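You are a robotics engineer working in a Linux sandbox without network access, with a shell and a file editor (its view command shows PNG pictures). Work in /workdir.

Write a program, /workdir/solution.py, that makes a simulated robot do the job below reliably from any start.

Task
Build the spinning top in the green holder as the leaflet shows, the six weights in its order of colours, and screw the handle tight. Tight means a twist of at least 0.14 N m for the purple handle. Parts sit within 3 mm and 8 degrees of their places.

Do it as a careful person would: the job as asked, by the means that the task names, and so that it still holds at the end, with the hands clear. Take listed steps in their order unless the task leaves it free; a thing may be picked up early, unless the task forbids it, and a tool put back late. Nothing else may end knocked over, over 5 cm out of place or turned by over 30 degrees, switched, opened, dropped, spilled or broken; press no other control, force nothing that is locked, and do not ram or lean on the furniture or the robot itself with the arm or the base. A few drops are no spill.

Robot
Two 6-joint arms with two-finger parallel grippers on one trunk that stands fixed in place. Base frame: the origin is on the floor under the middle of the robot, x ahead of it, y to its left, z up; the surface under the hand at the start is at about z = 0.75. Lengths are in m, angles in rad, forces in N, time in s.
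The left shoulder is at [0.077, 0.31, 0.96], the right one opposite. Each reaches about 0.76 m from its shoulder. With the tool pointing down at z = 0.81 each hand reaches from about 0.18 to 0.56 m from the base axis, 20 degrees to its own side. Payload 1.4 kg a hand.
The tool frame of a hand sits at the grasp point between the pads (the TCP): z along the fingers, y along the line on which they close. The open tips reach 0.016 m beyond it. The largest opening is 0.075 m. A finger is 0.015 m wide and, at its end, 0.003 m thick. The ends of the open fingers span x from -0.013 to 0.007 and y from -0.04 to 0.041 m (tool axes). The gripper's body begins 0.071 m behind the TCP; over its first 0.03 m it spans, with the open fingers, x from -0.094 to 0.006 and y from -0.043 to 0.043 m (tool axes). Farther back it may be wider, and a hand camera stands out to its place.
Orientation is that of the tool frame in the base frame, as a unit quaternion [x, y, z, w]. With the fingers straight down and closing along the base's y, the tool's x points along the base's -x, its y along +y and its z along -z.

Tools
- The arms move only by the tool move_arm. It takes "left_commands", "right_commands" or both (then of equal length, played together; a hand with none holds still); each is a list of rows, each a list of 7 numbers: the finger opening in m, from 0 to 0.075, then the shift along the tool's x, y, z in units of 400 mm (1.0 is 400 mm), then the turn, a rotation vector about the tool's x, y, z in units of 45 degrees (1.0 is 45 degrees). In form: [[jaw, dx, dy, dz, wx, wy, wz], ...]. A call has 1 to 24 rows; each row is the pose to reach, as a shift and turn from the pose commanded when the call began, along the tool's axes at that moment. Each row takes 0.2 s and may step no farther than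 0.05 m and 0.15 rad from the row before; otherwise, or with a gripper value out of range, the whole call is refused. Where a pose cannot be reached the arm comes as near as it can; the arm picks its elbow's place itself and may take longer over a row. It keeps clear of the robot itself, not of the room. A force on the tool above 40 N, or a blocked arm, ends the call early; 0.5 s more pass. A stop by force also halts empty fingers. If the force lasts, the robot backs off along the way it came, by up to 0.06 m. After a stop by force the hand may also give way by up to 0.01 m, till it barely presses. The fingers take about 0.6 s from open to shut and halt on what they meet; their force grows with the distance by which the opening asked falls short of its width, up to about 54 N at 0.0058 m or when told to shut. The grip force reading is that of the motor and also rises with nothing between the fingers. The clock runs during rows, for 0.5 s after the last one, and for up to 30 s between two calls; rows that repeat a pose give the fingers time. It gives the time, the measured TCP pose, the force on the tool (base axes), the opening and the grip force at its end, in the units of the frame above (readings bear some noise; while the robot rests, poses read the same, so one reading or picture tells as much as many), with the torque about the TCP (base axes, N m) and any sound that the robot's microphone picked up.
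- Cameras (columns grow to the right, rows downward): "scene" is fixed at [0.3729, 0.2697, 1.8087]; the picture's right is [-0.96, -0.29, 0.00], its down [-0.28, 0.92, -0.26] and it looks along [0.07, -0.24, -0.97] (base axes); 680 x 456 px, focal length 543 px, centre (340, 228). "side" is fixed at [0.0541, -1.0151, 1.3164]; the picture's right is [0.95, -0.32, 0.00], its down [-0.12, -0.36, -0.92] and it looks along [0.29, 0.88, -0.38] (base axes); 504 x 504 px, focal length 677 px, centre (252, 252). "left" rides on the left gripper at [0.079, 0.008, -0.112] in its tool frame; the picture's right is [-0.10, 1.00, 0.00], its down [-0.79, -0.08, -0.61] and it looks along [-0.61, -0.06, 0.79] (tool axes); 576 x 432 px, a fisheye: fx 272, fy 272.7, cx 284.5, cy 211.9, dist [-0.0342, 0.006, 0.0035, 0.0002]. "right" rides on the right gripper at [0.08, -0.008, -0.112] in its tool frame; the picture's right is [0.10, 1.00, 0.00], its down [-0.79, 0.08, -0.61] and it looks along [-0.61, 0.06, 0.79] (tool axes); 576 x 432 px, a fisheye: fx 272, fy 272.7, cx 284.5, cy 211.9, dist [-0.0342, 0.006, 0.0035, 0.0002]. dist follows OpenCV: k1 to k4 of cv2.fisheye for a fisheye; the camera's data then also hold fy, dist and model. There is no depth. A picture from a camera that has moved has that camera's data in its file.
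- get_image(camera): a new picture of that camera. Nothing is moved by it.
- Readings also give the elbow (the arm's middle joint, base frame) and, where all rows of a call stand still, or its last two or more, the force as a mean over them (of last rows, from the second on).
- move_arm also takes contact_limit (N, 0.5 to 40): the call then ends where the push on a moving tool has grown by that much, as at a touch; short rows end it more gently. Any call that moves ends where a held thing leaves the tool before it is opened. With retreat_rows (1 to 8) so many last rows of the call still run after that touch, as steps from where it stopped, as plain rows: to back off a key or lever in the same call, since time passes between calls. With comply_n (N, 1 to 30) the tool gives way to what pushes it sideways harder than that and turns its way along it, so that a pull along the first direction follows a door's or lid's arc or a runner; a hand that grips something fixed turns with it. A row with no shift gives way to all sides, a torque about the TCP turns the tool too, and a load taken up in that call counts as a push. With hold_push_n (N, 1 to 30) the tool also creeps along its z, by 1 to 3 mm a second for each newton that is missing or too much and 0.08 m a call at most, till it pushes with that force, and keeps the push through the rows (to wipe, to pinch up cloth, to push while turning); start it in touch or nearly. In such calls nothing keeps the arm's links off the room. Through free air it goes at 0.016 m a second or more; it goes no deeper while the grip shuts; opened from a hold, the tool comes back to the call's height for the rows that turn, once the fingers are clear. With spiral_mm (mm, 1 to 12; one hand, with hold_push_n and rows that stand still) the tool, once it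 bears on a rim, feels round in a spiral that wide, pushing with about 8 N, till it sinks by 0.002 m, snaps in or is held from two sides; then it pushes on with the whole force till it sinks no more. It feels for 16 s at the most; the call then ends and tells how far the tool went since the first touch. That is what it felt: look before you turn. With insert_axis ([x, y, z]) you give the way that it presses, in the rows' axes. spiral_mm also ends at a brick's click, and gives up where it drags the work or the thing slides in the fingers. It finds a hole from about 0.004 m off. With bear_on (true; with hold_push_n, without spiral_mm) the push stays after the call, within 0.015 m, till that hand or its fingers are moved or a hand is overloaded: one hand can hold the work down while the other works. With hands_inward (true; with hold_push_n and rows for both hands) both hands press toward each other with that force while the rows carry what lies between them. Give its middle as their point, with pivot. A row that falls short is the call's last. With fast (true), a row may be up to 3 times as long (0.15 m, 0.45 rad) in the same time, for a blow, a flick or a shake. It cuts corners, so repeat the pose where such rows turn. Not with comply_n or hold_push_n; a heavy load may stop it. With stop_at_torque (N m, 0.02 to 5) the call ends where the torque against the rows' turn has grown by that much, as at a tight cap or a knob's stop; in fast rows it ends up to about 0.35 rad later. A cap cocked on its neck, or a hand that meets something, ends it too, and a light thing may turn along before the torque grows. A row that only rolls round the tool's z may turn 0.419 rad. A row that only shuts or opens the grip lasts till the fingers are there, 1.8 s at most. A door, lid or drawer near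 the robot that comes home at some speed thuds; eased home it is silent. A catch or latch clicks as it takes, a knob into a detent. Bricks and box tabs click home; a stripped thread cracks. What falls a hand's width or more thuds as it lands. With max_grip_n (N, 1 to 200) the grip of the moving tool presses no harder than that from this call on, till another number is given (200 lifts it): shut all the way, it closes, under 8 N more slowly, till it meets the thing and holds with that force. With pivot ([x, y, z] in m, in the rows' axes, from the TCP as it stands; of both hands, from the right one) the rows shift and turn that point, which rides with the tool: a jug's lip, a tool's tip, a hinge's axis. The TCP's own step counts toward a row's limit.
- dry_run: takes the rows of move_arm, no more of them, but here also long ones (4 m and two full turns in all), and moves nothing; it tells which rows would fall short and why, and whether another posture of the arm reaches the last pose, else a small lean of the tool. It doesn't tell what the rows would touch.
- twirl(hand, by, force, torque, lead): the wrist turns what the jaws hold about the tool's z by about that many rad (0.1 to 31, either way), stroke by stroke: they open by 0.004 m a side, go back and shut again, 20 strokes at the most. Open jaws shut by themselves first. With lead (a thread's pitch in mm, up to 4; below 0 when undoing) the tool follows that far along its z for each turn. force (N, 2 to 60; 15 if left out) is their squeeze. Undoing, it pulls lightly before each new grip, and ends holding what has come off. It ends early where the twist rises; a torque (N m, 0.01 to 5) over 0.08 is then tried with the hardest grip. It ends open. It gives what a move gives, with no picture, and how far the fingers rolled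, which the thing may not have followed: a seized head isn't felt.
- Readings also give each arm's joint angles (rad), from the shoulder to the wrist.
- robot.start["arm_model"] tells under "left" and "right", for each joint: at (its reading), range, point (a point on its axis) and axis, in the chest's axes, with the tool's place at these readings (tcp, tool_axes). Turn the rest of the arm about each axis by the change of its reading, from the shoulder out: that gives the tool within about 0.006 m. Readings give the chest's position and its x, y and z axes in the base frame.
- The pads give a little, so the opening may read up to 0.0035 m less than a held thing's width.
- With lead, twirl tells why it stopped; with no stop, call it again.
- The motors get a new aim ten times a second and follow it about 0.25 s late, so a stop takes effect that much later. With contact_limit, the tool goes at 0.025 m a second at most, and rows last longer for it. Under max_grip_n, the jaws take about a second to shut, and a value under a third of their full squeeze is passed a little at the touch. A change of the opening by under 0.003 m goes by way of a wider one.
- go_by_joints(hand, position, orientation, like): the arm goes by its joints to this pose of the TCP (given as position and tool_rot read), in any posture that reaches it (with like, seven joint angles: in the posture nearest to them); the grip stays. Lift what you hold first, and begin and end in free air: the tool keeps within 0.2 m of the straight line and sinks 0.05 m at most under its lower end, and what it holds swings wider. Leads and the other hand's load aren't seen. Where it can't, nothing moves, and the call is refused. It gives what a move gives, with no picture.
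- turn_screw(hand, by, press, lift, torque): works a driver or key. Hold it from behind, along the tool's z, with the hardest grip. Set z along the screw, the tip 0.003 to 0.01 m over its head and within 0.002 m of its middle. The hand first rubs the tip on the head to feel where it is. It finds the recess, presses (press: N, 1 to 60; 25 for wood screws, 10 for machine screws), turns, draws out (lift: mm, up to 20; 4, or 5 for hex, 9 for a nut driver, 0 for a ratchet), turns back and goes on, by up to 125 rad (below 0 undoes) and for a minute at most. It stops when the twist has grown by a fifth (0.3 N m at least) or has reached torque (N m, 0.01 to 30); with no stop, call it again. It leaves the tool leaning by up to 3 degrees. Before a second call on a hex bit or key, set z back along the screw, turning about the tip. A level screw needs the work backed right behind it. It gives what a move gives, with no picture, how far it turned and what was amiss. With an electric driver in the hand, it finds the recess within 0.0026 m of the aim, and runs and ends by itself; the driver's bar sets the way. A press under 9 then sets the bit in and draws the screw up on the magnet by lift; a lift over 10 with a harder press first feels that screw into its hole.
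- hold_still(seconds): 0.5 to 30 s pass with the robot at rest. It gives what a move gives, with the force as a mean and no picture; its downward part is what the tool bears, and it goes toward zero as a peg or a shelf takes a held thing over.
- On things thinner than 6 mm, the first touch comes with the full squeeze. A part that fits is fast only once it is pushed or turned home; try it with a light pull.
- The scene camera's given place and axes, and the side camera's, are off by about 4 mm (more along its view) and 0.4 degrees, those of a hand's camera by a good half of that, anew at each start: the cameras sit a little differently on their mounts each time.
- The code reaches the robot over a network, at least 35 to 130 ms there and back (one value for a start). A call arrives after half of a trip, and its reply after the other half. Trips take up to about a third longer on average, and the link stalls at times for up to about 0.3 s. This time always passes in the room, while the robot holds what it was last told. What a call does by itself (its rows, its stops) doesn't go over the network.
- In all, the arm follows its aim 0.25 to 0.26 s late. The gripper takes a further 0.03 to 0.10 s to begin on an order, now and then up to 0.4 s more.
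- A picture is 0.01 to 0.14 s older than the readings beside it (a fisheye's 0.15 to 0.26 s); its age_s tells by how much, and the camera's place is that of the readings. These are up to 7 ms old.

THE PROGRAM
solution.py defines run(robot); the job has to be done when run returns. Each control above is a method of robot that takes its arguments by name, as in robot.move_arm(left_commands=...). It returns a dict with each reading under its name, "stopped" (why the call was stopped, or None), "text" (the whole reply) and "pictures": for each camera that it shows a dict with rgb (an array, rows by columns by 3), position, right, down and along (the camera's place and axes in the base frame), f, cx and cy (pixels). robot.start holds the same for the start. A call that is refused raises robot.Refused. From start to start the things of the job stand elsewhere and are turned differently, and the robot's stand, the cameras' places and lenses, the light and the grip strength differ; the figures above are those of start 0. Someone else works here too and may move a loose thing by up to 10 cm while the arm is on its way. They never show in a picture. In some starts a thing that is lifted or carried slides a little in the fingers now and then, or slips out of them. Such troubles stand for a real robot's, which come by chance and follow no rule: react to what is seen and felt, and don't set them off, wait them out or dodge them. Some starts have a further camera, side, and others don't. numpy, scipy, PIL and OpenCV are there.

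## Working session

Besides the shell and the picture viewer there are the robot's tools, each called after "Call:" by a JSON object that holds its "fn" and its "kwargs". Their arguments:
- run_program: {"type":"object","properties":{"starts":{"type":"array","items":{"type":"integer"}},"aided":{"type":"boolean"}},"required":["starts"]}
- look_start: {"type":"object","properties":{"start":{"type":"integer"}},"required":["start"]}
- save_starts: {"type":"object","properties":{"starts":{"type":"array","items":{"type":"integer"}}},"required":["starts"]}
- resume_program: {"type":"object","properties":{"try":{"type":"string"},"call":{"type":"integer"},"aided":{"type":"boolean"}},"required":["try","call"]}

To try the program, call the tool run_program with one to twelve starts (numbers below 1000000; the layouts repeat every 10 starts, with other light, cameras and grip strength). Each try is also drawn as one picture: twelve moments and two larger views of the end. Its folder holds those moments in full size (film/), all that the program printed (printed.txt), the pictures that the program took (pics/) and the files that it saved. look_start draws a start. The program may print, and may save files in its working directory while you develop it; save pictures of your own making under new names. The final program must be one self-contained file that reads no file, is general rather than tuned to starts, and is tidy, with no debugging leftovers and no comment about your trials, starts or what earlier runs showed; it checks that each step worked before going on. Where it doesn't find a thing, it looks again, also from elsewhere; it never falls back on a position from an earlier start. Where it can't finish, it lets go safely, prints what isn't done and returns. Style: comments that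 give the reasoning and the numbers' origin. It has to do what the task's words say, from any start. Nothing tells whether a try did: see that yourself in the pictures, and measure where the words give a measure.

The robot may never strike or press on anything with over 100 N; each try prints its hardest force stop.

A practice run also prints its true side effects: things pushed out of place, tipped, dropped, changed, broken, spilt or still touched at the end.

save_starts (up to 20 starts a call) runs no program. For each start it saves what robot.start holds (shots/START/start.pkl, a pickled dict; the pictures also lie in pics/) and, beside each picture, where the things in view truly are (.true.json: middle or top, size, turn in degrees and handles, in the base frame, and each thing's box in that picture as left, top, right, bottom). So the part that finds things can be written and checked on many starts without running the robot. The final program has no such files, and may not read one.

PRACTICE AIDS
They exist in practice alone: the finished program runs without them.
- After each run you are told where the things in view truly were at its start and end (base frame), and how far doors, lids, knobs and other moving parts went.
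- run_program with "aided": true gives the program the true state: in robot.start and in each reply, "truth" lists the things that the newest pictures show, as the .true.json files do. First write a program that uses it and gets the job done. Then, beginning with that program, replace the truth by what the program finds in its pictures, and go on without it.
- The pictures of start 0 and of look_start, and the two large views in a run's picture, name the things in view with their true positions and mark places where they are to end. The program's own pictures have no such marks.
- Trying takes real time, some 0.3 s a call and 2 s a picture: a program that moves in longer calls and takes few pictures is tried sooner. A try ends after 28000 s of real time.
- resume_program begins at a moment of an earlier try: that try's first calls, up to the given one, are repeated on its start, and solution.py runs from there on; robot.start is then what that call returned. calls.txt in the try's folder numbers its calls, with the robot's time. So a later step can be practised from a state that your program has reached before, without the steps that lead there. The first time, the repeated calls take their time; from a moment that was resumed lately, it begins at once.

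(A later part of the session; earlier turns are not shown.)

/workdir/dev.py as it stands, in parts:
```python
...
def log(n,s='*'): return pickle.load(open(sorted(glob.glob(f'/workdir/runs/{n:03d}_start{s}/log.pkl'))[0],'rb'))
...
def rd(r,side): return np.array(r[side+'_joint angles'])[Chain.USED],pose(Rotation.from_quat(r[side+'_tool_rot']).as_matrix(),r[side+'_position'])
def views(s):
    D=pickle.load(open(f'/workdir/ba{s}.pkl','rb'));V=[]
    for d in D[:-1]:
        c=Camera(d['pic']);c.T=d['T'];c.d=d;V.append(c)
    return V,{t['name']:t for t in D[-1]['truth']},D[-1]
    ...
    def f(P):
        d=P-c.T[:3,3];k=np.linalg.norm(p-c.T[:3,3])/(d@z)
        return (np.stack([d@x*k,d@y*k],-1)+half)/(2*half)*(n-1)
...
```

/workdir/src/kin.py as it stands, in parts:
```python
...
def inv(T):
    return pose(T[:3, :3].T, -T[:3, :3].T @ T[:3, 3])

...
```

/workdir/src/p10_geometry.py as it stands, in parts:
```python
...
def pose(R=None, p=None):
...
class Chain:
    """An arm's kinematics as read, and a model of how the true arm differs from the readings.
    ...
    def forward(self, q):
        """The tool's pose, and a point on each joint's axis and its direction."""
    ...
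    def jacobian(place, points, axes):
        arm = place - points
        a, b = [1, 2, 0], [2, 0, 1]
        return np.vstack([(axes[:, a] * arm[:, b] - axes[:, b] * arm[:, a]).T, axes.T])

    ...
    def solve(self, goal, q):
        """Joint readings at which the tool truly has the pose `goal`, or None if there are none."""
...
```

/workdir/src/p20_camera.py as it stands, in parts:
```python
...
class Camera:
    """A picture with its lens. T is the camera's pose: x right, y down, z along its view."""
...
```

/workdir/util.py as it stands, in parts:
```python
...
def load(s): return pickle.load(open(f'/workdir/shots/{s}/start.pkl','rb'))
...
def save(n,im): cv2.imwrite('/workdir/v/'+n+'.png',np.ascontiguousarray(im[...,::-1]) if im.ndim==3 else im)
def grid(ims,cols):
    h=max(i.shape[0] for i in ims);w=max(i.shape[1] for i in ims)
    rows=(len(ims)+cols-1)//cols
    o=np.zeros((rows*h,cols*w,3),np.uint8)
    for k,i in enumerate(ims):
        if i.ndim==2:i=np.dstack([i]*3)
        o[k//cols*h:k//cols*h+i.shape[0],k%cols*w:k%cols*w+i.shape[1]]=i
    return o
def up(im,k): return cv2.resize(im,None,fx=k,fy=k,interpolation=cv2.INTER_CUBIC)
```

```bash
cd /workdir && cat src/p30_shapes.py src/p40_finding.py
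```

```text
# ---------------------------------------------------------------- the parts' shapes

def girth(points, six):
    """The radius of the circle, or of the hexagon with a corner on x, that passes through each point."""
    x, y = np.abs(points[:, 0]), np.abs(points[:, 1])
    return np.maximum(x + y / np.sqrt(3), y * 2 / np.sqrt(3)) if six else np.hypot(x, y)


class Piece:
    """A round or six-sided tube, given by its outer and inner (height, radius) profiles in mm."""

    def __init__(self, outer, inner=None, six=(False, False), centre=(0, 0, 0), rims=None):
        self.walls = [(np.array(p, float) * MM, s) for p, s in zip((outer, inner), six) if p is not None]
        self.centre = np.array(centre, float) * MM
        self.rims = rims  # The heights (mm) at which the profiles have sharp edges; None for all.
        self.fixed = self.fixed_edges()

    def contains(self, points, grow=0.0):
        outer = self.walls[0][0]
        p = points - self.centre
        found = ((p[..., 2] > outer[0, 0] - grow) & (p[..., 2] < outer[-1, 0] + grow)
                 & (p[..., 0] ** 2 + p[..., 1] ** 2 < (outer[:, 1].max() + grow) ** 2))
        p = p[found]
        inside = np.ones(len(p), bool)
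        for (profile, six), side in zip(self.walls, (1, -1)):
            inside &= side * (np.interp(p[:, 2], *profile.T) - girth(p, six)) > -grow
        found[found] = inside
        return found

    @staticmethod
    def line(a, b):
        n = max(1, int(np.linalg.norm(b - a) / (1.5 * MM)))
        return np.c_[a + (np.arange(n)[:, None] + 0.5) / n * (b - a), np.tile(unit(b - a), (n, 1))]

    def fixed_edges(self):
        edges = [np.zeros((0, 6))]
        for inner, (profile, six) in enumerate(self.walls):
            corners = heading(np.arange(7) * 60 * DEG)[:, None] * profile[:, 1:] + profile[:, :1] * UP
            for i, (z, r) in enumerate(profile):
                if six and i and not inner:
                    edges += [self.line(*corners[k, i - 1:i + 1]) for k in range(6)]
                if r < 2.5 * MM or not (self.rims is None or np.isclose(z / MM, self.rims).any()):
                    continue
                if six:
                    edges += [self.line(*corners[k:k + 2, i]) for k in range(6)]
                else:
                    a = np.linspace(0, 2 * np.pi, 12 * int(np.sqrt(r / MM) + 0.7), endpoint=False)
                    edges.append(np.c_[r * heading(a) + z * UP, heading(a + np.pi / 2)])
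        return np.vstack(edges)

    def edges(self, eye):
        """Rows of a point and a direction on its sharp edges and on its outline as seen from `eye`."""
        edges, eye = [self.fixed], eye - self.centre
        profile, six = self.walls[0]
        for (z0, r0), (z1, r1) in zip(profile, [] if six else profile[1:]):
            cosine = (r0 + (r1 - r0) / (z1 - z0) * (eye[2] - z0)) / np.hypot(*eye[:2])
            for side in (1, -1) if abs(cosine) < 0.9 else ():
                out = heading(np.arctan2(eye[1], eye[0]) + side * np.arccos(cosine))
                edges.append(self.line(r0 * out + z0 * UP, r1 * out + z1 * UP))
        return np.vstack(edges) + np.r_[self.centre, 0, 0, 0]


class Shape:
    """A part, standing as it does in the top, with its origin in the middle of its foot."""

    def __init__(self, pieces, six_fold=False, stands=True, lies=None):
        self.pieces, self.six_fold = pieces, six_fold
        self.height, self.radius = np.vstack([piece.walls[0][0] for piece in pieces]).max(0)
        self.middle = self.height / 2 * UP
        self.reach = np.hypot(self.radius, self.height / 2)
        # Points well inside the main piece: in any picture they fall on the part's own colour.
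        profile = pieces[0].walls[0][0]
        z = np.linspace(profile[0, 0], profile[-1, 0], 52)[6:-6]
        self.body = 0.6 * np.interp(z, *profile.T)[:, None] * heading(2.4 * np.arange(40)) + z[:, None] * UP
        self.centre = np.average(z, weights=np.interp(z, *profile.T) ** 2) * UP
        # The ways in which it rests, with its centre over the origin. `lies` gives the two
        # (height, radius) points in mm that touch the table when it is on its side.
        self.rests = [np.eye(4)] if stands else []
        if lies is not None:
            (z0, r0), (z1, r1) = np.array(lies) * MM
            R = rotv([np.arctan2(z1 - z0, r1 - r0), 0, 0])
            self.rests.append(pose(R, np.r_[-(R @ self.centre)[:2], -(R @ [0, -r0, z0])[2]]))

    def hides(self, points, eye, grow):
        """Whether it lies between each point and the eye, all in its own frame."""
        hidden = np.zeros(len(points), bool)
        toward = unit(eye - points)
        nearest = np.clip(((self.middle - points) * toward).sum(1), 0, np.linalg.norm(eye - points, axis=1))
        near = np.linalg.norm(points + nearest[:, None] * toward - self.middle, axis=1) < self.reach + 3 * MM
        if near.any():
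            steps = np.arange(0.8 * MM, 2 * self.reach, 1.2 * MM + max(grow, 0))
            far = np.maximum(nearest[near, None] - self.reach, 0) + steps
            along = points[near, None] + far[..., None] * toward[near, None]
            hidden[near] = np.any([piece.contains(along, grow).any(1) for piece in self.pieces], 0)
        return hidden

    def edges(self, eye):
        edges = np.vstack([piece.edges(eye) for piece in self.pieces])
        return edges[~self.hides(edges[:, :3], eye, -0.1 * MM)]

    def distance(self, points):
        """Roughly how far the nearest of the points is from its outside; below zero if within."""
        least = np.inf
        for piece in self.pieces:
            (profile, six), p = piece.walls[0], points - piece.centre
            across = girth(p, six) - np.interp(p[:, 2], *profile.T)
            along = np.maximum(profile[0, 0] - p[:, 2], p[:, 2] - profile[-1, 0])
            least = min(least, np.maximum(across * (0.87 if six else 1), along).min())
        return least


# The parts' measures in mm, taken from hand-camera pictures from many sides. Radii of six-sided
# walls go to the corners.
CUPS = 40.3 * heading(-np.arange(6) * 60 * DEG)  # clockwise, seen from above
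HOLDER = Shape([Piece([(6, 29.3), (52, 29.3)], [(22, 9.8), (52, 21.4)], six=(False, True), rims=[6, 52]),
                Piece([(0, 46.1), (6, 46.1)])], six_fold=True)
CONE = Shape([Piece([(0, 2.6), (98.7, 40.7)], [(20, 0), (86, 27), (87, 33), (98.7, 37.6)], (True, True), rims=[98.7]),
              Piece([(60, 3.5), (155.5, 3.5)], rims=[155.5])], six_fold=True, stands=False, lies=[(0, 2.3), (98.7, 35.3)])
RING = Shape([Piece([(0, 27), (15.2, 33.5)], [(0, 8.3), (3.6, 8.3), (3.7, 13), (10, 17), (15.1, 27)], six=(True, False),
                    rims=[3.6, 3.7, 15.2])], six_fold=True)
ROTOR = Shape([Piece([(6, 57.2), (9, 57.2)]), Piece([(9, 12), (33, 12)], [(10, 4.3), (33, 4.3)], rims=[9, 33])]
              + [Piece([(9, 14.6), (17, 14.6)], [(9, 12.4), (17, 12.4)], centre=cup) for cup in CUPS], six_fold=True)
WEIGHT = Shape([Piece([(0.4, 10.9), (21.6, 10.9)])], lies=[(0, 11), (22, 11)])
COVER = Shape([Piece([(0, 54.2), (3, 54.2)], rims=[3]),
               Piece([(3, 12), (16, 12)], [(4, 4.4), (16, 4.4)], rims=[3, 16])])
HANDLE = Shape([Piece([(0, 13.1), (13.5, 13.1), (20, 7.6), (42, 7.6), (45, 8.6), (52.5, 8.6), (56, 4)], rims=[0, 13.5, 52.5])],
               lies=[(13.5, 13.1), (52.5, 8.6)])


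class Thing:
    """One part of the job. T is its pose as last seen, or None while it isn't found."""

    def __init__(self, name, shape, colour):
        self.name, self.shape, self.colour = name, shape, colour
        self.T = None
        self.built_in = False

    @property
    def centre(self):
        return apply(self.T, self.shape.centre)


# ---------------------------------------------------------------- finding and measuring the parts

def in_sight(camera, points, others):
    """Which points the picture shows, with neither the fingers nor one of the other things before them."""
    shown = camera.covers(camera.project(points), 4) & ~camera.behind_fingers(points)
    for other in others:
        if other.T is not None and shown.any():
            back = inv(other.T)
            shown[shown] = ~other.shape.hides(apply(back, points[shown]), apply(back, camera.T[:3, 3]), 0.7 * MM)
    return shown


def outline(shape, T, camera, others):
    """The edge points that a picture should show of a part: positions, pixels, normals and pixel slopes."""
    edges = shape.edges(apply(inv(T), camera.T[:3, 3]))
    edges = edges[in_sight(camera, apply(T, edges[:, :3]), others)]
    points = apply(T, edges[:, :3])
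    uv, slopes = camera.slopes(points)
    along = unit(np.einsum("nij,nj->ni", slopes, edges[:, 3:] @ T[:3, :3].T))
    return points, uv, np.c_[-along[:, 1], along[:, 0]], slopes


def likeness(thing, T, cameras, others, shifts=np.zeros((1, 3))):
    """How well the pictures agree with the thing at T plus each shift: the shares of edges and of colour."""
    edges, colour, counts = np.zeros(len(shifts)), np.zeros(len(shifts)), np.array([10.0, 2.0])
    shifts = shifts.astype(np.float32)
    for camera in cameras:
        _, uv, normal, slopes = outline(thing.shape, T, camera, others)
        every = slice(None, None, 1 + len(uv) // 300)
        uv, (nx, ny), slopes = uv[every], normal[every].T, slopes[every]
        at = (shifts @ slopes.reshape(-1, 3).T).reshape(len(shifts), -1, 2) + uv
        edges += sample(camera.grain, at).reshape(len(shifts), -1) @ np.c_[nx * nx - ny * ny, 2 * nx * ny].ravel()
        body = apply(T, thing.shape.body)
        inner, slopes = camera.slopes(body[in_sight(camera, body, others)])
        at = (shifts @ slopes.reshape(-1, 3).T).reshape(len(shifts), -1, 2) + inner
        colour += sample(camera.colours[thing.colour], at).sum(1)
        counts += len(uv), len(inner)
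    return edges / counts[0], colour / counts[1]


def score(thing, T, cameras, others, shifts=np.zeros((1, 3))):
    edges, colour = likeness(thing, T, cameras, others, shifts)
    return np.maximum(edges, 0) * np.minimum(colour / 0.7, 1)


def search(thing, poses, cameras, others, span, step, axes=np.eye(3)[:2]):
    """The best of the poses, each tried on a grid of shifts along two axes, and its score."""
    steps = np.arange(-round(span / step), round(span / step) + 1) * step
    shifts = np.dstack(np.meshgrid(steps, steps)).reshape(-1, 2) @ axes
    scores = np.array([score(thing, T, cameras, others, shifts) for T in poses])
    which, shift = np.unravel_index(scores.argmax(), scores.shape)
    return shifted(poses[which], shifts[shift]), scores.max()


def fit(members, cameras, others, spread, prior=None, reaches=(3, 2, 1.5, 1.5)):
    """Fits a rigid group of (shape, pose) to the pictures' edges; returns the first member's pose.

    `spread` is the covariance of a nudge of that pose about `prior`, before the pictures are seen.
    """
    T = members[0][1]
    prior = T if prior is None else prior
    offsets = [(shape, inv(T) @ own) for shape, own in members]
    stiffness = np.linalg.inv(spread)
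    for reach in reaches:
        H, g = stiffness.copy(), stiffness @ gap(prior, T)
        group = [SimpleNamespace(shape=shape, T=T @ offset) for shape, offset in offsets]
        for camera in cameras:
            for member in group:
                before = list(others) + [other for other in group if other is not member]
                points, uv, normal, slopes = outline(member.shape, member.T, camera, before)
                miss, trust = nearest_edges(camera, uv, normal, reach)
                across = np.einsum("ni,nij->nj", normal, slopes)
                A = np.c_[across, np.cross(points - T[:3, 3], across)]
                # Neighbouring points err together, so each counts as if it were 1 px off.
                weight = trust / (1 + (miss / (0.45 * reach)) ** 2)
                H, g = H + A.T @ (A * weight[:, None]), g + A.T @ (weight * miss)
        T = nudged(T, np.linalg.solve(H, g))
    return T


def nearest_edges(camera, uv, normal, reach):
    """How far along each normal (px) the picture has an edge, and how clear that edge is (0 to 1)."""
    steps = np.arange(-reach - 1, reach + 1.01, 0.5)
    line = uv[:, None] + steps[:, None] * normal[:, None]
    side = np.c_[normal[:, 1], -normal[:, 0]][:, None]
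    profile = sum(sample(camera.contrast, line + k * side) for k in (-1, 0, 1)) / 3
    rise = np.linalg.norm(profile[:, 2:] - profile[:, :-2], axis=2)
    peaks = rise[:, 1:-1] * ((rise[:, 1:-1] >= rise[:, 2:]) & (rise[:, 1:-1] > rise[:, :-2]))
    n, i = np.arange(len(uv)), (peaks * np.exp(-(steps[2:-2] / reach) ** 2)).argmax(1)
    miss = steps[2:-2][i] + 0.5 * np.clip(summit(rise[n, i], rise[n, i + 1], rise[n, i + 2]), -1, 1)
    return miss, np.clip(peaks[n, i] / 3 - 0.4, 0, 1)


def turned_about(T, point, angle):
    return upright(point, angle) @ pose(p=-point) @ T


def best_views(cameras, point, count):
    """The pictures that show a point largest, with those from well above it first."""
    near = point + 12 * MM * np.vstack([np.eye(3), -np.eye(3)])
    shown = [camera for camera in cameras if in_sight(camera, near, []).mean() > 0.6]
    return sorted(shown, key=lambda camera: -detail(camera, point) * unit(camera.T[:3, 3] - point)[2])[:count]


def detail(camera, point):
    """Pixels to a metre at that point."""
    return camera.f[0] / np.linalg.norm(point - camera.T[:3, 3])


def measure_on_table(thing, T, cameras, others, span, turn):
    """Refines the pose of a thing that rests within `span` and `turn` of T; returns it and its score."""
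    shape, centre = thing.shape, apply(T, thing.shape.centre)
    pixel = 1 / np.median([detail(camera, centre) for camera in cameras])
    turns = shape.six_fold or tilt_of(T) > 0.1
    step = min(15 * DEG, 3 * pixel / (0.7 * shape.reach))
    count = round(turn / step) if turns else 0
    poses = [turned_about(T, centre, k * step) for k in range(-count, count + 1)]
    T, _ = search(thing, poses, cameras, others, span, 1.2 * pixel)
    spread = np.diag(np.array([3 * MM, 3 * MM, 0.01 * MM, 0.01 * DEG, 0.01 * DEG, (5 if turns else 0.01) * DEG]) ** 2)
    T = fit([(shape, T)], cameras, others, spread)
    return T, score(thing, T, cameras, others)[0]


def candidates(thing, cameras):
    """Places on the table where several pictures agree that the thing may be, best first.

    Things drawn on the leaflet or lying in trays are off the level, so the pictures disagree on them.
    Pale parts hardly differ from the table in colour and are found by their outline.
    """
    shape, step = thing.shape, 2 * MM
    (z, radius), six = shape.pieces[0].walls[0][0][-1], shape.pieces[0].walls[0][1]
    pale = thing.colour == "pale"
    grid = level_grid(TABLE + (z if pale else 25 * MM if shape in (CONE, HOLDER) else 10 * MM), step)
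    votes, voters = 0.0, 0.3
    for camera in cameras:
        uv = camera.project(grid)
        coarse = in_sight(camera, grid[1::3, 1::3].reshape(-1, 3), []).reshape(grid[1::3, 1::3].shape[:2])
        shown = cv2.resize(cv2.erode(coarse.astype(np.float32), None), grid.shape[1::-1])
        shown *= np.clip(unit(camera.T[:3, 3] - grid)[..., 2] - 0.25, 0, 0.4).astype(np.float32) / 0.4
        seen = edge_directions(sample(camera.contrast, uv)) if pale else sample(camera.colours[thing.colour], uv)[..., None]
        votes, voters = votes + seen * shown[..., None], voters + shown[..., None]
    votes = votes / voters
    if pale:
        half, maps = round(radius / step) + 3, []
        around = np.arange(360) * DEG
        for yaw in np.arange(0, 60, 6) * DEG if six else [0]:
            off = wrap(around - yaw, 60 * DEG) * six
            ring = np.round(half + heading(around) * (radius * (0.866 if six else 1) / np.cos(off) / step)[:, None]).astype(int)
            kernel = np.zeros((2 * half + 1, 2 * half + 1, 2), np.float32)
            np.add.at(kernel, (ring[:, 1], ring[:, 0]), heading(2 * (around - off))[:, :2] / 360)
            maps.append(sum(cv2.filter2D(votes[..., k], -1, kernel[..., k]) for k in (0, 1)))
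        votes = cv2.GaussianBlur(np.max(maps, 0), (0, 0), 0.6)
    else:
        votes = cv2.GaussianBlur(votes[..., 0] ** 2, (0, 0), 0.45 * shape.radius / step)
    peaks = (votes == cv2.dilate(votes, np.ones((11, 11)))) & (votes > 0.1)
    return (grid[peaks] * [1, 1, 0] + TABLE * UP)[np.argsort(-votes[peaks])[:6]]


def find(thing, cameras, others):
    """Looks for a thing all over the table; returns its pose and score, or None and 0."""
    found = [(None, 0.0)]
    for place in candidates(thing, cameras):
        taken = [other for other in others if other.T is not None and other.colour != "pale"
                 and other.shape.distance(apply(inv(other.T), place[None] + 8 * MM * UP)) < 3 * MM]
        views = best_views(cameras, place + 10 * MM * UP, 4)
        if taken or not views:
            continue
        for rest in thing.shape.rests:
            turn = 180 * DEG if tilt_of(rest) > 0.1 else 30 * DEG
            span = 7 * MM + 0.2 * thing.shape.reach * (thing.colour != "pale")
            found.append(measure_on_table(thing, shifted(rest, place), views, others, span, turn))
        if max(quality for _, quality in found) > SURE:
            break
    return max(found, key=lambda pair: pair[1])


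SURE = 0.45
```

```bash
cd /workdir && cat dev.py util.py d_slam.py d_find.py src/x_base.py src/x2.py src/x3.py; cat shots/0/pics/*scene*.true.json | head -60; ls shots/0 shots/0/pics
```

```text
import os
os.environ.setdefault('OPENBLAS_NUM_THREADS','1')
from util import *
import glob,time,sys
for _f in sorted(glob.glob('/workdir/src/p*.py')): exec(compile(open(_f).read(),_f,'exec'))
np.set_printoptions(precision=4,suppress=True,linewidth=200)
def log(n,s='*'): return pickle.load(open(sorted(glob.glob(f'/workdir/runs/{n:03d}_start{s}/log.pkl'))[0],'rb'))
def circ(c,r,z,n=40,yaw=0):
    a=np.linspace(0,2*np.pi,n+1)+yaw;return np.c_[c[0]+r*np.cos(a),c[1]+r*np.sin(a),np.full(n+1,z)]
def poly(im,uv,k,col=(255,0,255)): cv2.polylines(im,[np.round(((uv+.5)*k-.5)*16).astype(np.int32)],False,col,1,cv2.LINE_AA,4)
def rect(v,x0,x1,y0,y1,res,z=0.75):
    X,Y=np.meshgrid(np.arange(x1,x0,-res),np.arange(y1,y0,-res),indexing='ij')
    uv=v.project(np.dstack([X,Y,X*0+z])).astype(np.float32)
    return cv2.remap(v.rgb,uv[...,0],uv[...,1],cv2.INTER_CUBIC)
def rd(r,side): return np.array(r[side+'_joint angles'])[Chain.USED],pose(Rotation.from_quat(r[side+'_tool_rot']).as_matrix(),r[side+'_position'])
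def views(s):
    D=pickle.load(open(f'/workdir/ba{s}.pkl','rb'));V=[]
    for d in D[:-1]:
        c=Camera(d['pic']);c.T=d['T'];c.d=d;V.append(c)
    return V,{t['name']:t for t in D[-1]['truth']},D[-1]
def zoom(c,p,half,n=300,ret=False):
    p=np.array(p);z=unit(p-c.T[:3,3]);x=unit(np.cross(z,UP));y=np.cross(z,x)
    a=np.linspace(-half,half,n);X,Y=np.meshgrid(a,a)
    uv=c.project(p+X[...,None]*x+Y[...,None]*y).astype(np.float32)
    im=cv2.remap(c.rgb,uv[...,0],uv[...,1],cv2.INTER_CUBIC)
    def f(P):
        d=P-c.T[:3,3];k=np.linalg.norm(p-c.T[:3,3])/(d@z)
        return (np.stack([d@x*k,d@y*k],-1)+half)/(2*half)*(n-1)
    return (im,f) if ret else im
def mk(): return [Thing('holder',HOLDER,'green'),Thing('green rotor',ROTOR,'green'),Thing('orange cone',CONE,'orange'),Thing('purple handle',HANDLE,'purple')]+[Thing(c+' weight',WEIGHT,c) for c in ('red','yellow','blue')*2]+[Thing('white ring',RING,'pale'),Thing('clear cover',COVER,'pale')]
import pickle,json,numpy as np,cv2
def load(s): return pickle.load(open(f'/workdir/shots/{s}/start.pkl','rb'))
def truth(s,c='scene'): return json.load(open(f'/workdir/shots/{s}/pics/000_{c}.true.json'))['things']
def save(n,im): cv2.imwrite('/workdir/v/'+n+'.png',np.ascontiguousarray(im[...,::-1]) if im.ndim==3 else im)
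def grid(ims,cols):
    h=max(i.shape[0] for i in ims);w=max(i.shape[1] for i in ims)
    rows=(len(ims)+cols-1)//cols
    o=np.zeros((rows*h,cols*w,3),np.uint8)
    for k,i in enumerate(ims):
        if i.ndim==2:i=np.dstack([i]*3)
        o[k//cols*h:k//cols*h+i.shape[0],k%cols*w:k%cols*w+i.shape[1]]=i
    return o
def up(im,k): return cv2.resize(im,None,fx=k,fy=k,interpolation=cv2.INTER_CUBIC)
from dev import *
import dev
def process(L,verbose=True):
    st=L[0]['r'];ch={s:Chain(st['arm_model'][s],st['chest position'],st['chest axes']) for s in('left','right')}
    S=Survey(list(ch.values()));out=[];P=[l for l in L if l['kind']=='pic' and l['cam'] in ch];n=[];err=[]
    t0=time.time()
    for i,l in enumerate(P):
        c=Camera(l['r']['pictures'][l['cam']]);sh=Shot(c,ch[l['cam']],*rd(l['last'],l['cam']))
        n.append(S.add(sh));out.append((l,sh));err.append(np.linalg.norm(gap(c.T,sh.expected()[0])[:3])*1000)
        if i==8:
            l=[l for l in L if l['kind']=='pic' and l['cam']=='scene'][0]
            sh=Shot(Camera(l['r']['pictures']['scene']));n.append(('scene',S.add(sh)));out.append((l,sh))
    res=np.concatenate([np.linalg.norm(s.uv-s.camera.project(S.places[s.ids]),axis=1)[S.sightings[s.ids]>3] for s in S.shots])
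    if verbose:
        print(n,len(S.places),'t',time.time()-t0,'res',np.median(res),np.mean(np.minimum(res,.5)**2)**.5);print(np.round(err,1))
        for c in ch.values():print(np.round(np.r_[c.flaw[:10]/DEG,c.flaw[10:13]*1e3,c.flaw[13:16]/DEG,c.flaw[16:19]*1e3,c.flaw[19:]/DEG],2))
    return S,out
if __name__=='__main__':
    for s in (0,3,7,9):
        L=log(4,s)
        if s==0: L=L+log(3,0)[1:]
        S,out=process(L)
        pickle.dump([dict(pic=l['r']['pictures'][l['cam']],cam=l['cam'],tag=l['tag'],T=sh.camera.T,width=l['last'][l['side']+'_width'],tool=None if sh.chain is None else sh.camera.T@inv(nudged(inv(sh.read)@sh.given,sh.chain.flaw[16:]))) for l,sh in out]+[L[0]['r']],open(f'ba{s}.pkl','wb'))
from dev import *
for s in (0,3,7,9):
    V,T,st=views(s)
    for c in V:
        if c.fisheye:c.mount=inv(c.d['tool'])@c.T;c.jaw=c.d['width']
    for cams in (V[:10:1]+V[30:34],[V[9]]):
        th=mk();o=[];t0=time.time()
        for t in th:
            t.T,q=find(t,cams,[x for x in th if x is not t])
            tr=[x for x in st['truth'] if x['name']==t.name]
            if t.T is None:o.append(t.name+' NONE');continue
            p=apply(t.T,t.shape.middle)
            e=min([(p-x['centre'])*1000 for x in tr],key=np.linalg.norm) if tr else p*1000
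            o.append('%s %.2f(%.2f) %.0f,%.0f%s'%(t.name.split()[-1][:4],q,likeness(t,t.T,best_views(cams,t.centre,4),[x for x in th if x is not t])[1][0],e[0],e[1],' LYING' if tilt_of(t.T)>.1 and t.shape is not CONE else ''))
        print(s,len(cams),'%.0fs'%(time.time()-t0),' | '.join(o))
import pickle, time
np.set_printoptions(precision=4, suppress=True, linewidth=200)
LOG=[];VERB=False
class H:
    def __init__(s, robot, side):
        s.robot, s.side = robot, side
        st = robot.start
        s.chain = Chain(st["arm_model"][side], st["chest position"], st["chest axes"])
        s.note(st); s.cmd = s.read.copy(); s.jaw = 0.075
        s.base = s.chain.point[0]
    def note(s, r):
        s.r = r
        s.read = pose(Rot.from_quat(r[s.side+"_tool_rot"]).as_matrix(), r[s.side+"_position"])
        s.q = np.array(r[s.side+"_joint angles"])[Chain.USED]
        s.force = np.array(r[s.side+"_force"])
    def rows(s, Ts, step=0.03, turn=0.12):
        out=[]; A=s.cmd
        for T in Ts:
            w=logr(A[:3,:3].T@T[:3,:3]); d=T[:3,3]-A[:3,3]
            n=int(max(1,np.ceil(np.linalg.norm(d)/step),np.ceil(np.linalg.norm(w)/turn)))
            out+=[pose(A[:3,:3]@rotv(w*k/n),A[:3,3]+d*k/n) for k in range(1,n+1)]
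            A=T
        return out
    def move(s, *Ts, step=0.03, turn=0.12, jaw=None, **kw):
        if jaw is not None: s.jaw=jaw
        P=s.rows(Ts,step,turn)
        while P:
            part,P=P[:24],P[24:]
            I=inv(s.cmd)
            rows=[[s.jaw,*((I@T)[:3,3]/0.4),*(logr((I@T)[:3,:3])/(np.pi/4))] for T in part]
            t0=time.time()
            r=s.robot.move_arm(**{s.side+"_commands":[[float(x) for x in w] for w in rows]},**kw)
            s.note(r); s.cmd=part[-1]
            LOG.append(dict(kind='move',side=s.side,cmd=s.cmd.copy(),r=r))
            VERB and print('move',s.side,len(part),'real %.1f'%(time.time()-t0),'t',r['t'],'cmd',s.cmd[:3,3],'err mm',(1000*(s.read[:3,3]-s.cmd[:3,3])).round(1),'deg',np.degrees(logr(s.read[:3,:3]@s.cmd[:3,:3].T)).round(1),'F',s.force,'w',r[s.side+'_width'],r[s.side+'_finger_force'],r['stopped'],list(r['pictures']))
            if r['stopped']: break
        return r
    def pic(s, cam=None, tag=''):
        t0=time.time()
        r=s.robot.get_image(camera=cam or s.side)
        LOG.append(dict(kind='pic',side=s.side,cam=cam or s.side,cmd=s.cmd.copy(),r=r,last=s.r,tag=tag))
        return r
    def az(s,p): return np.arctan2(p[1]-s.base[1],p[0]-s.base[0])
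def dump():
    pickle.dump(LOG,open('log.pkl','wb'))
def run(robot):
    L=H(robot,'left'); R=H(robot,'right')
    LOG.append(dict(kind='start',r=robot.start))
    rng=np.random.default_rng(1)
    park={'left':pose(tool_rot(0.5),[0.25,0.45,1.02]),'right':pose(tool_rot(-0.5),[0.25,-0.45,1.02])}
    try:
        R.move(park['right']); L.move(park['left'])
        L.pic('scene'); L.pic('scene')
        if 'side' in robot.start['pictures']: L.pic('side')
        for A,sg in ((L,1),(R,-1)):
            n=0
            while n<24:
                p=np.array([rng.uniform(0.32,0.6),sg*rng.uniform(-0.1,0.22),rng.uniform(0.86,0.97)])
                T=pose(tool_rot(A.az(p)+rng.uniform(-1,1)*(0.6 if n%2 else 1.8),rng.uniform(-0.25,0.6)),p)
                if (T@[0.09,0,-0.112,1])[2]<0.9: continue
                q=A.chain.solve(T,A.q,0.1)
                if q is None or q[2]>2.7: continue
                A.move(T,T); A.pic(tag='cal'); n+=1
            T=pose(tool_rot(A.az([0.42,sg*0.3]),0),[0.42,sg*0.3,0.9])
            for j in (0.075,0.05,0.025,0.0):
                A.move(T,T,T,T,jaw=j);A.pic(tag='jaw')
            A.move(park[A.side],jaw=0.075)
    finally:
        dump()
def run(robot):
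    L=H(robot,'left'); R=H(robot,'right')
    LOG.append(dict(kind='start',r=robot.start))
    R.move(pose(tool_rot(-0.5),[0.25,-0.45,1.02]))
    def show(tag,T0):
        print(tag,'t',L.r['t'],'cmd',((L.cmd-T0)[:3,3]*1000).round(1),'read',((L.read-T0)[:3,3]*1000).round(1),np.degrees(logr(L.read[:3,:3]@T0[:3,:3].T)).round(1),'F',L.force,L.r['left_wrist_torque'],L.r['stopped'] or '')
    p=np.array([0.45,0.05,0.93]);T0=pose(tool_rot(L.az(p),0.45),p)
    L.move(T0);show('arr',T0)
    for k in range(2):
        L.note(robot.hold_still(seconds=0.5+k));show('hold',T0)
    for ax in range(3):
        for d in (0.5,1,1.5,2,3,2,1,0):
            T=T0.copy();T[ax,3]+=d/1000;L.move(T);show('step',T0)
    p=np.array([0.5,0.32,0.79]);T0=pose(tool_rot(L.az(p),0.35),p)
    T=T0.copy();T[2,3]=0.93
    L.move(T,T0,jaw=0.02);show('above',T0)
    T[2,3]=0.755
    r=L.move(T,step=0.002,contact_limit=5);show('touch',T0);print([x for x in r['text'].split('\n') if not x.startswith(('left_','right_','chest','t:'))],list(r))
    L.cmd=L.read.copy();L.move(L.cmd);show('zero',T0)
    T=L.cmd.copy();T[2,3]+=0.02;L.move(T);show('up20',T0)
    for d in (16,2,2,2,2,2,2,-2,-2,-2,-2,-2,-2,-20):
        T=L.cmd.copy();T[2,3]-=d/1000;L.move(T,step=0.004);show('press',T0)
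{"time_s": 0.0, "things": [{"name": "orange cone", "centre": [0.336, 0.206, 0.777], "size": [0.082, 0.071, 0.156], "yaw": 6.0, "tilt": 71, "foot_top_z": [0.718, 0.835], "box": [347, 309, 389, 390]}, {"name": "white ring", "centre": [0.459, 0.189, 0.758], "size": [0.067, 0.058, 0.016], "yaw": 34.0, "tilt": 0, "foot_top_z": [0.75, 0.766], "box": [291, 305, 323, 339]}, {"name": "green rotor", "centre": [0.622, 0.147, 0.766], "size": [0.114, 0.108, 0.033], "yaw": -138.0, "tilt": 0, "foot_top_z": [0.75, 0.783], "box": [206, 249, 264, 307]}, {"name": "red weight", "centre": [0.402, -0.022, 0.761], "size": [0.022, 0.022, 0.022], "yaw": -84.0, "tilt": 0, "foot_top_z": [0.75, 0.772], "box": [360, 223, 372, 236]}, {"name": "yellow weight", "centre": [0.414, -0.099, 0.761], "size": [0.022, 0.022, 0.022], "yaw": -86.0, "tilt": 0, "foot_top_z": [0.75, 0.772], "box": [365, 186, 376, 200]}, {"name": "blue weight", "centre": [0.513, 0.12, 0.761], "size": [0.022, 0.022, 0.022], "yaw": 87.0, "tilt": 0, "foot_top_z": [0.75, 0.772], "box": [285, 274, 297, 286]}, {"name": "red weight", "centre": [0.422, -0.239, 0.761], "size": [0.022, 0.022, 0.022], "yaw": -169.0, "tilt": 0, "foot_top_z": [0.75, 0.772], "box": [380, 125, 391, 139]}, {"name": "yellow weight", "centre": [0.297, 0.023, 0.761], "size": [0.022, 0.022, 0.022], "yaw": -41.0, "tilt": 0, "foot_top_z": [0.75, 0.772], "box": [404, 259, 417, 272]}, {"name": "blue weight", "centre": [0.317, -0.16, 0.761], "size": [0.022, 0.022, 0.022], "yaw": 176.0, "tilt": 0, "foot_top_z": [0.75, 0.772], "box": [418, 173, 430, 186]}, {"name": "clear cover", "centre": [0.573, -0.059, 0.758], "size": [0.108, 0.103, 0.016], "yaw": -89.0, "tilt": 0, "foot_top_z": [0.75, 0.766], "box": [266, 166, 318, 216]}, {"name": "purple handle", "centre": [0.354, -0.002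, 0.778], "size": [0.027, 0.026, 0.056], "yaw": 58.0, "tilt": 0, "foot_top_z": [0.75, 0.806], "box": [379, 236, 393, 253]}, {"name": "brown cone", "centre": [0.6, -0.211, 0.772], "size": [0.082, 0.071, 0.099], "yaw": -10.0, "tilt": 71, "foot_top_z": [0.722, 0.821], "box": [290, 90, 328, 140]}, {"name": "brown cone", "centre": [0.597, -0.359, 0.772], "size": [0.082, 0.071, 0.099], "yaw": 174.0, "tilt": 71, "foot_top_z": [0.722, 0.821], "box": [298, 47, 333, 89]}]}shots/0:
pics
start.pkl

shots/0/pics:
000_left.json
000_left.png
000_left.true.json
000_right.json
000_right.png
000_right.true.json
000_scene.json
000_scene.png
000_scene.true.json
000_side.json
000_side.png
000_side.true.json
```

View /workdir/start0/pics/000_scene.png

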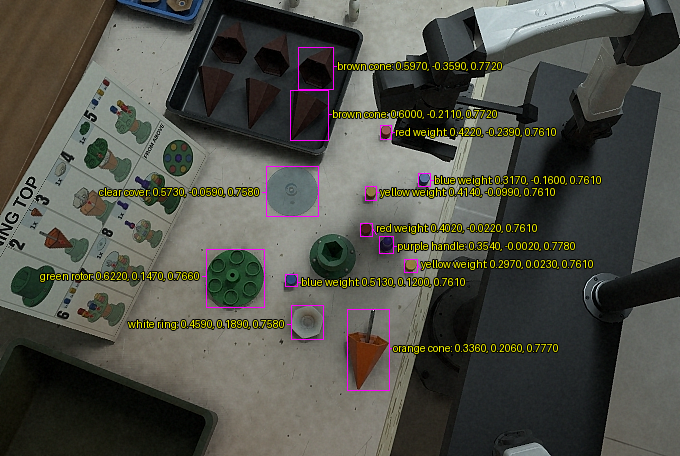

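View /workdir/start0/pics/000_side.png

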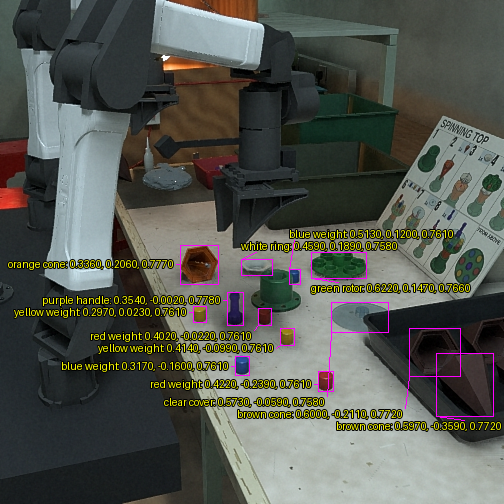

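```bash
cd /workdir && ls -t v | head -60; python -c "
from util import *
s=load(0);print(list(s));print(s['arm_model']['left']);print(s['text'][:3000])"
```

```text
a.png
b.png
c.png
['stopped', 'text', 't', 'left_position', 'left_tool_rot', 'left_force', 'left_wrist_torque', 'left_width', 'left_finger_force', 'left_joint angles', 'left_elbow', 'right_position', 'right_tool_rot', 'right_force', 'right_wrist_torque', 'right_width', 'right_finger_force', 'right_joint angles', 'right_elbow', 'chest position', 'chest axes', 'pictures', 'arm_model']
{'at': [-0.5517, 0.07767, 0.0, 1.60466, 1.45211, 1.57935, -0.5496], 'range': [[-2.58309, 3.01942], [-1.53589, 2.05949], [0.0, 0.0], [0.03491, 3.05433], [-1.53589, 1.53589], [0.03491, 3.10669], [-2.05949, 2.05949]], 'point': [[0.06, 0.3, -0.0409], [0.077, 0.3105, 0.0], [0.077, 0.3105, 0.0], [0.0945, 0.3212, 0.2632], [0.3075, 0.4523, 0.2956], [0.3416, 0.4733, 0.2218], [0.308, 0.453, 0.1863]], 'axis': [[0.0, 0.0, -1.0], [-0.5242, 0.8516, 0.0], [0.0, 0.0, 0.0], [-0.5242, 0.8516, 0.0], [-0.5242, 0.8516, 0.0], [0.8516, 0.5242, 0.0071], [-0.0015, -0.011, 0.9999]], 'slides': [False, False, False, False, False, False, False], 'tcp': [0.2642, 0.4544, 0.0552], 'tool_axes': [[-1.0, -0.0022, -0.0015], [-0.0022, 0.9999, 0.011], [0.0015, 0.011, -0.9999]]}
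t: 0.0
left_position: [0.2642, 0.4544, 1.0152]
left_tool_rot: [-0.001, 1.0, 0.005, 0.001]
left_force: [0.1, -0.4, -0.7]
left_wrist_torque: [0.02, 0.03, 0.01]
left_width: 0.0749
left_finger_force: 0.1
left_joint angles: [-0.552, 0.079, 0.0, 1.604, 1.452, 1.58, -0.55]
left_elbow: [0.0949, 0.3209, 1.2229]
right_position: [0.2984, -0.1509, 0.9861]
right_tool_rot: [-0.001, 1.0, 0.003, 0.002]
right_force: [0.0, 0.2, 0.0]
right_wrist_torque: [0.01, -0.03, 0.0]
right_width: 0.0749
right_finger_force: 0.0
right_joint angles: [0.483, 0.175, 0.0, 1.611, 1.351, 1.567, 0.482]
right_elbow: [0.118, -0.2689, 1.22]
chest position: [-0.0002, -0.0001, 0.9599]
chest axes: [[1.0, -0.0002, 0.0], [0.0002, 1.0, 0.0], [0.0, 0.0, 1.0]]
```

```bash
cd /workdir && cat > d_leaf.py <<'E'
from dev import *
V,T,st=views(0)
# leaflet position approx
sc=[c for c in V if not c.fisheye][0]
side=Camera(st['pictures']['side'])
ims=[up(side.rgb[100:320,370:504],4),up(sc.rgb[50:350,0:220],3)]
save('a',grid(ims,2))
E
python d_leaf.py
```

```text
(no output)
```

View /workdir/v/a.png

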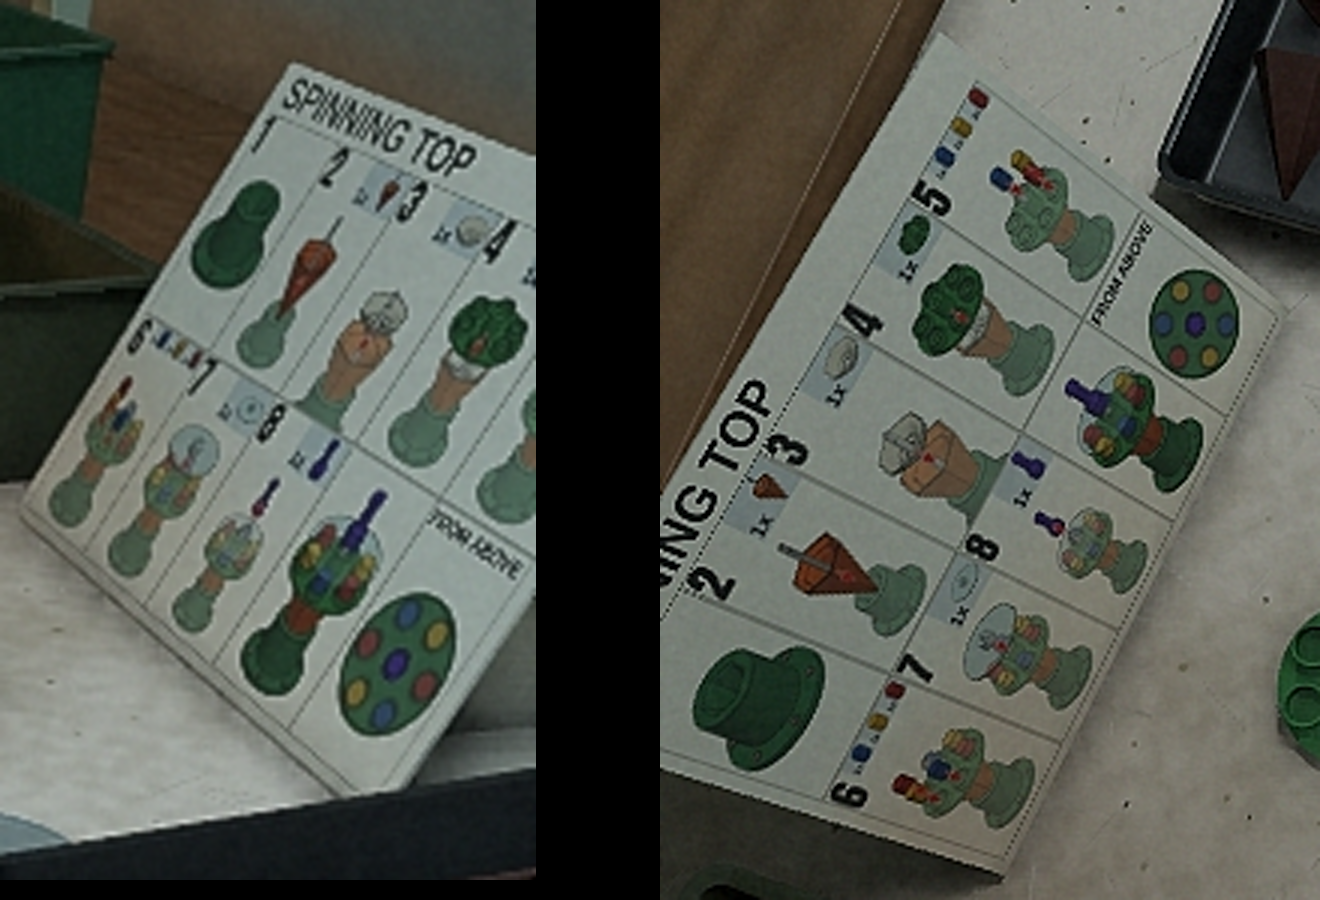

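```bash
cd /workdir && cat > d_fric.py <<'E'
from dev import *
def ik(ch,T,q):
    for _ in range(6):
        F,p,a=ch.forward(q);q=q+np.linalg.solve(ch.jacobian(F[:3,3],p,a),gap(T,F))
    return q
for n,s in ((4,0),(4,3),(4,7),(4,9),(6,0)):
    L=log(n,s);st=L[0]['r']
    for side in ('left','right'):
        ch=Chain(st['arm_model'][side],st['chest position'],st['chest axes'])
        q0,R0=rd(st,side);C0=pose(np.diag([-1.,1,-1]),R0[:3,3]);E=C0@inv(R0)
        M=[l for l in L if l['kind']=='move' and l['side']==side];prev=q0;X=[];D=[];F=[]
        for l in M:
            q,R=rd(l['r'],side);F.append(gap(R,ch.forward(q)[0]));qr=ik(ch,R,q);qc=ik(ch,E@l['cmd'],q)
            if q[2]>.6:X.append(qr-qc);D.append(qc-prev)
            if n==6 and side=='left':print(np.round((qc-prev)*1e3,1),np.round((qr-qc)*1e3,1))
            prev=qc
        X=np.array(X)*1e3;D=np.array(D)
        if n==4:
            print(s,side,'fk',np.round(np.abs(F).max(0)*1e3,1))
            print('  +',[ '%.1f(%.1f)'%(np.median(X[D[:,j]>.03,j]),X[D[:,j]>.03,j].std()) for j in range(6)])
            print('  -',[ '%.1f(%.1f)'%(np.median(X[D[:,j]<-.03,j]),X[D[:,j]<-.03,j].std()) for j in range(6)])
E
python d_fric.py; python - <<'E'
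import sys;sys.path.insert(0,'/workdir')
from dev import *
L=log(6,0)
for l in L:
    if l['r'].get('stopped'):print(l['r']['text'],list(l['r']))
print(L[5]['r']['text'])
E
```

```text
0 left fk [0.7 0.5 0.7 2.7 2.5 2.7]
  + ['0.7(1.4)', '3.0(9.7)', '8.5(9.9)', '-11.7(9.6)', '7.6(2.8)', '-3.2(3.4)']
  - ['1.0(2.7)', '3.3(5.2)', '10.1(17.4)', '-7.9(6.4)', '12.9(3.2)', '2.3(2.8)']
0 right fk [0.7 0.8 0.9 2.1 2.1 2.8]
  + ['-0.0(2.0)', '-6.3(3.5)', '2.0(8.2)', '-7.1(4.6)', '-5.0(2.0)', '-5.9(2.2)']
  - ['1.5(2.1)', '-2.1(4.8)', '5.9(7.1)', '-5.5(5.4)', '-1.4(3.0)', '1.0(3.3)']
3 left fk [0.6 0.6 1.  2.  2.3 3.5]
  + ['-3.4(2.4)', '5.2(5.1)', '-2.5(3.2)', '-1.9(5.8)', '3.4(3.2)', '-1.8(2.3)']
  - ['-1.2(1.8)', '7.5(4.6)', '0.0(7.5)', '-3.1(2.3)', '7.6(1.9)', '2.8(3.6)']
3 right fk [0.5 0.5 0.5 2.5 3.2 2.8]
  + ['-0.5(1.7)', '4.8(4.5)', '-0.8(5.1)', '-2.0(4.9)', '3.2(1.6)', '-3.1(4.4)']
  - ['0.4(2.8)', '7.2(3.4)', '0.5(6.6)', '1.3(3.9)', '6.5(2.5)', '1.7(4.2)']
7 left fk [0.7 0.7 0.5 2.4 2.3 2.9]
  + ['0.7(2.1)', '-1.3(4.5)', '-4.8(7.6)', '0.0(5.1)', '-5.1(2.6)', '-4.1(2.5)']
  - ['0.6(1.9)', '5.3(4.7)', '-0.6(7.1)', '0.2(5.7)', '-2.4(2.9)', '0.9(3.6)']
7 right fk [0.7 0.6 0.7 2.3 2.8 2.8]
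  + ['-0.0(1.4)', '2.5(2.2)', '2.4(6.7)', '-6.9(4.4)', '7.9(3.5)', '-2.4(3.1)']
  - ['0.9(2.3)', '8.6(6.7)', '6.5(5.7)', '-3.4(5.3)', '8.1(1.9)', '2.4(3.7)']
9 left fk [0.7 0.8 0.8 1.8 2.7 2.3]
  + ['-1.2(2.3)', '-10.4(6.5)', '11.0(6.8)', '-12.7(6.0)', '-9.3(2.6)', '-5.9(2.9)']
  - ['-2.7(2.9)', '-4.6(3.9)', '10.5(9.0)', '-8.7(4.6)', '-3.8(3.6)', '-0.9(3.6)']
9 right fk [0.5 0.7 1.  3.1 2.5 2.7]
  + ['-0.6(1.9)', '6.2(3.8)', '3.8(6.9)', '-2.9(3.9)', '6.0(2.5)', '-1.8(2.9)']
  - ['0.0(1.8)', '6.6(5.3)', '0.9(6.7)', '-3.6(4.4)', '9.1(1.4)', '0.4(2.8)']Traceback (most recent call last):
  File "/workdir/d_fric.py", line 7, in <module>
    L=log(n,s);st=L[0]['r']
  File "/workdir/dev.py", line 7, in log
    def log(n,s='*'): return pickle.load(open(sorted(glob.glob(f'/workdir/runs/{n:03d}_start{s}/log.pkl'))[0],'rb'))
                                              ~~~~~~~~~~~~~~~~~~~~~~~~~~~~~~~~~~~~~~~~~~~~~~~~~~~~~~~~~~~~^^^
IndexError: list index out of range
Traceback (most recent call last):
  File "<stdin>", line 3, in <module>
  File "/workdir/dev.py", line 7, in log
    def log(n,s='*'): return pickle.load(open(sorted(glob.glob(f'/workdir/runs/{n:03d}_start{s}/log.pkl'))[0],'rb'))
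                                              ~~~~~~~~~~~~~~~~~~~~~~~~~~~~~~~~~~~~~~~~~~~~~~~~~~~~~~~~~~~~^^^
IndexError: list index out of range
```

```bash
cd /workdir && ls runs runs/004_start0 && ls runs/004_start0/pics | head -12 && head -8 runs/004_start0/calls.txt | cut -c1-200 && cat runs/004_start0/pics/$(ls runs/004_start0/pics | grep left.json | sed -n 3p) && df -h . | tail -1 && grep -A3 touch runs/006_start0/printed.txt | cut -c1-600
```

```text
runs:
002_start9
003_start0
004_start0
004_start3
004_start7
004_start9
006_start0

runs/004_start0:
calls.txt
film
film.png
log.pkl
pics
printed.txt
solution.py
000_left.json
000_left.png
000_right.json
000_right.png
000_scene.json
000_scene.png
000_side.json
000_side.png
003_scene.json
003_scene.png
004_scene.json
004_scene.png
1 2.8 s move_arm
2 4.3 s move_arm
3 4.4 s get_image
4 4.5 s get_image
5 4.5 s get_image
6 7.7 s move_arm
7 7.8 s get_image
8 11.2 s move_arm
{"position": [0.4021, -0.0031, 0.9673], "right": [0.0862, 0.9951, 0.0481], "down": [0.3389, -0.0747, 0.9379], "along": [0.9369, -0.0645, -0.3437], "f": 272.0, "cx": 284.5, "cy": 211.9, "fy": 272.7, "dist": [-0.0342, 0.006, 0.0035, 0.0002], "model": "fisheye", "age_s": 0.199}/dev/vda        252G  2.1G   80G   3% /
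touch t 32.6 cmd [  0.   0. -35.] read [-0.9  2.  -0.8] [ 0.   0.2 -0.1] F [ 2.  -0.6 -2. ] [0.0, -0.01, -0.01] stopped in row 2 (left hand): the force on the tool changed by as much as was asked; the commanded pose now lies on the row's line, as far along as the tool got
["left joints allow a turn about the tool's z of: [2.094, -2.094]", "stopped in row 2 (left hand): the force on the tool changed by as much as was asked; the commanded pose now lies on the row's line, as far along as the tool got"] ['stopped', 'text', 't', 'left_position', 'left_tool_rot', 'left_force', 'left_wrist_torque', 'left_width', 'left_finger_force', 'left_joint angles', 'left_elbow', 'right_position', 'right_tool_rot', 'right_force', 'right_wrist_torque', 'right_width', 'right_finger_force', 'right_joint angles', 'right_elbow', "left joints allow a turn about the tool's z of", 'chest 
zero t 33.4 cmd [-0.9  2.  -0.8] read [-1.   1.6 -0.9] [ 0.   0.2 -0.1] F [ 0.2 -0.1 -0.9] [0.03, -0.03, -0.02] 
up20 t 34.1 cmd [-0.9  2.  19.2] read [-1.1  1.1 18. ] [ 0.   0.2 -0.1] F [ 0.   0.7 -2.3] [0.0, -0.04, -0.04] 
```

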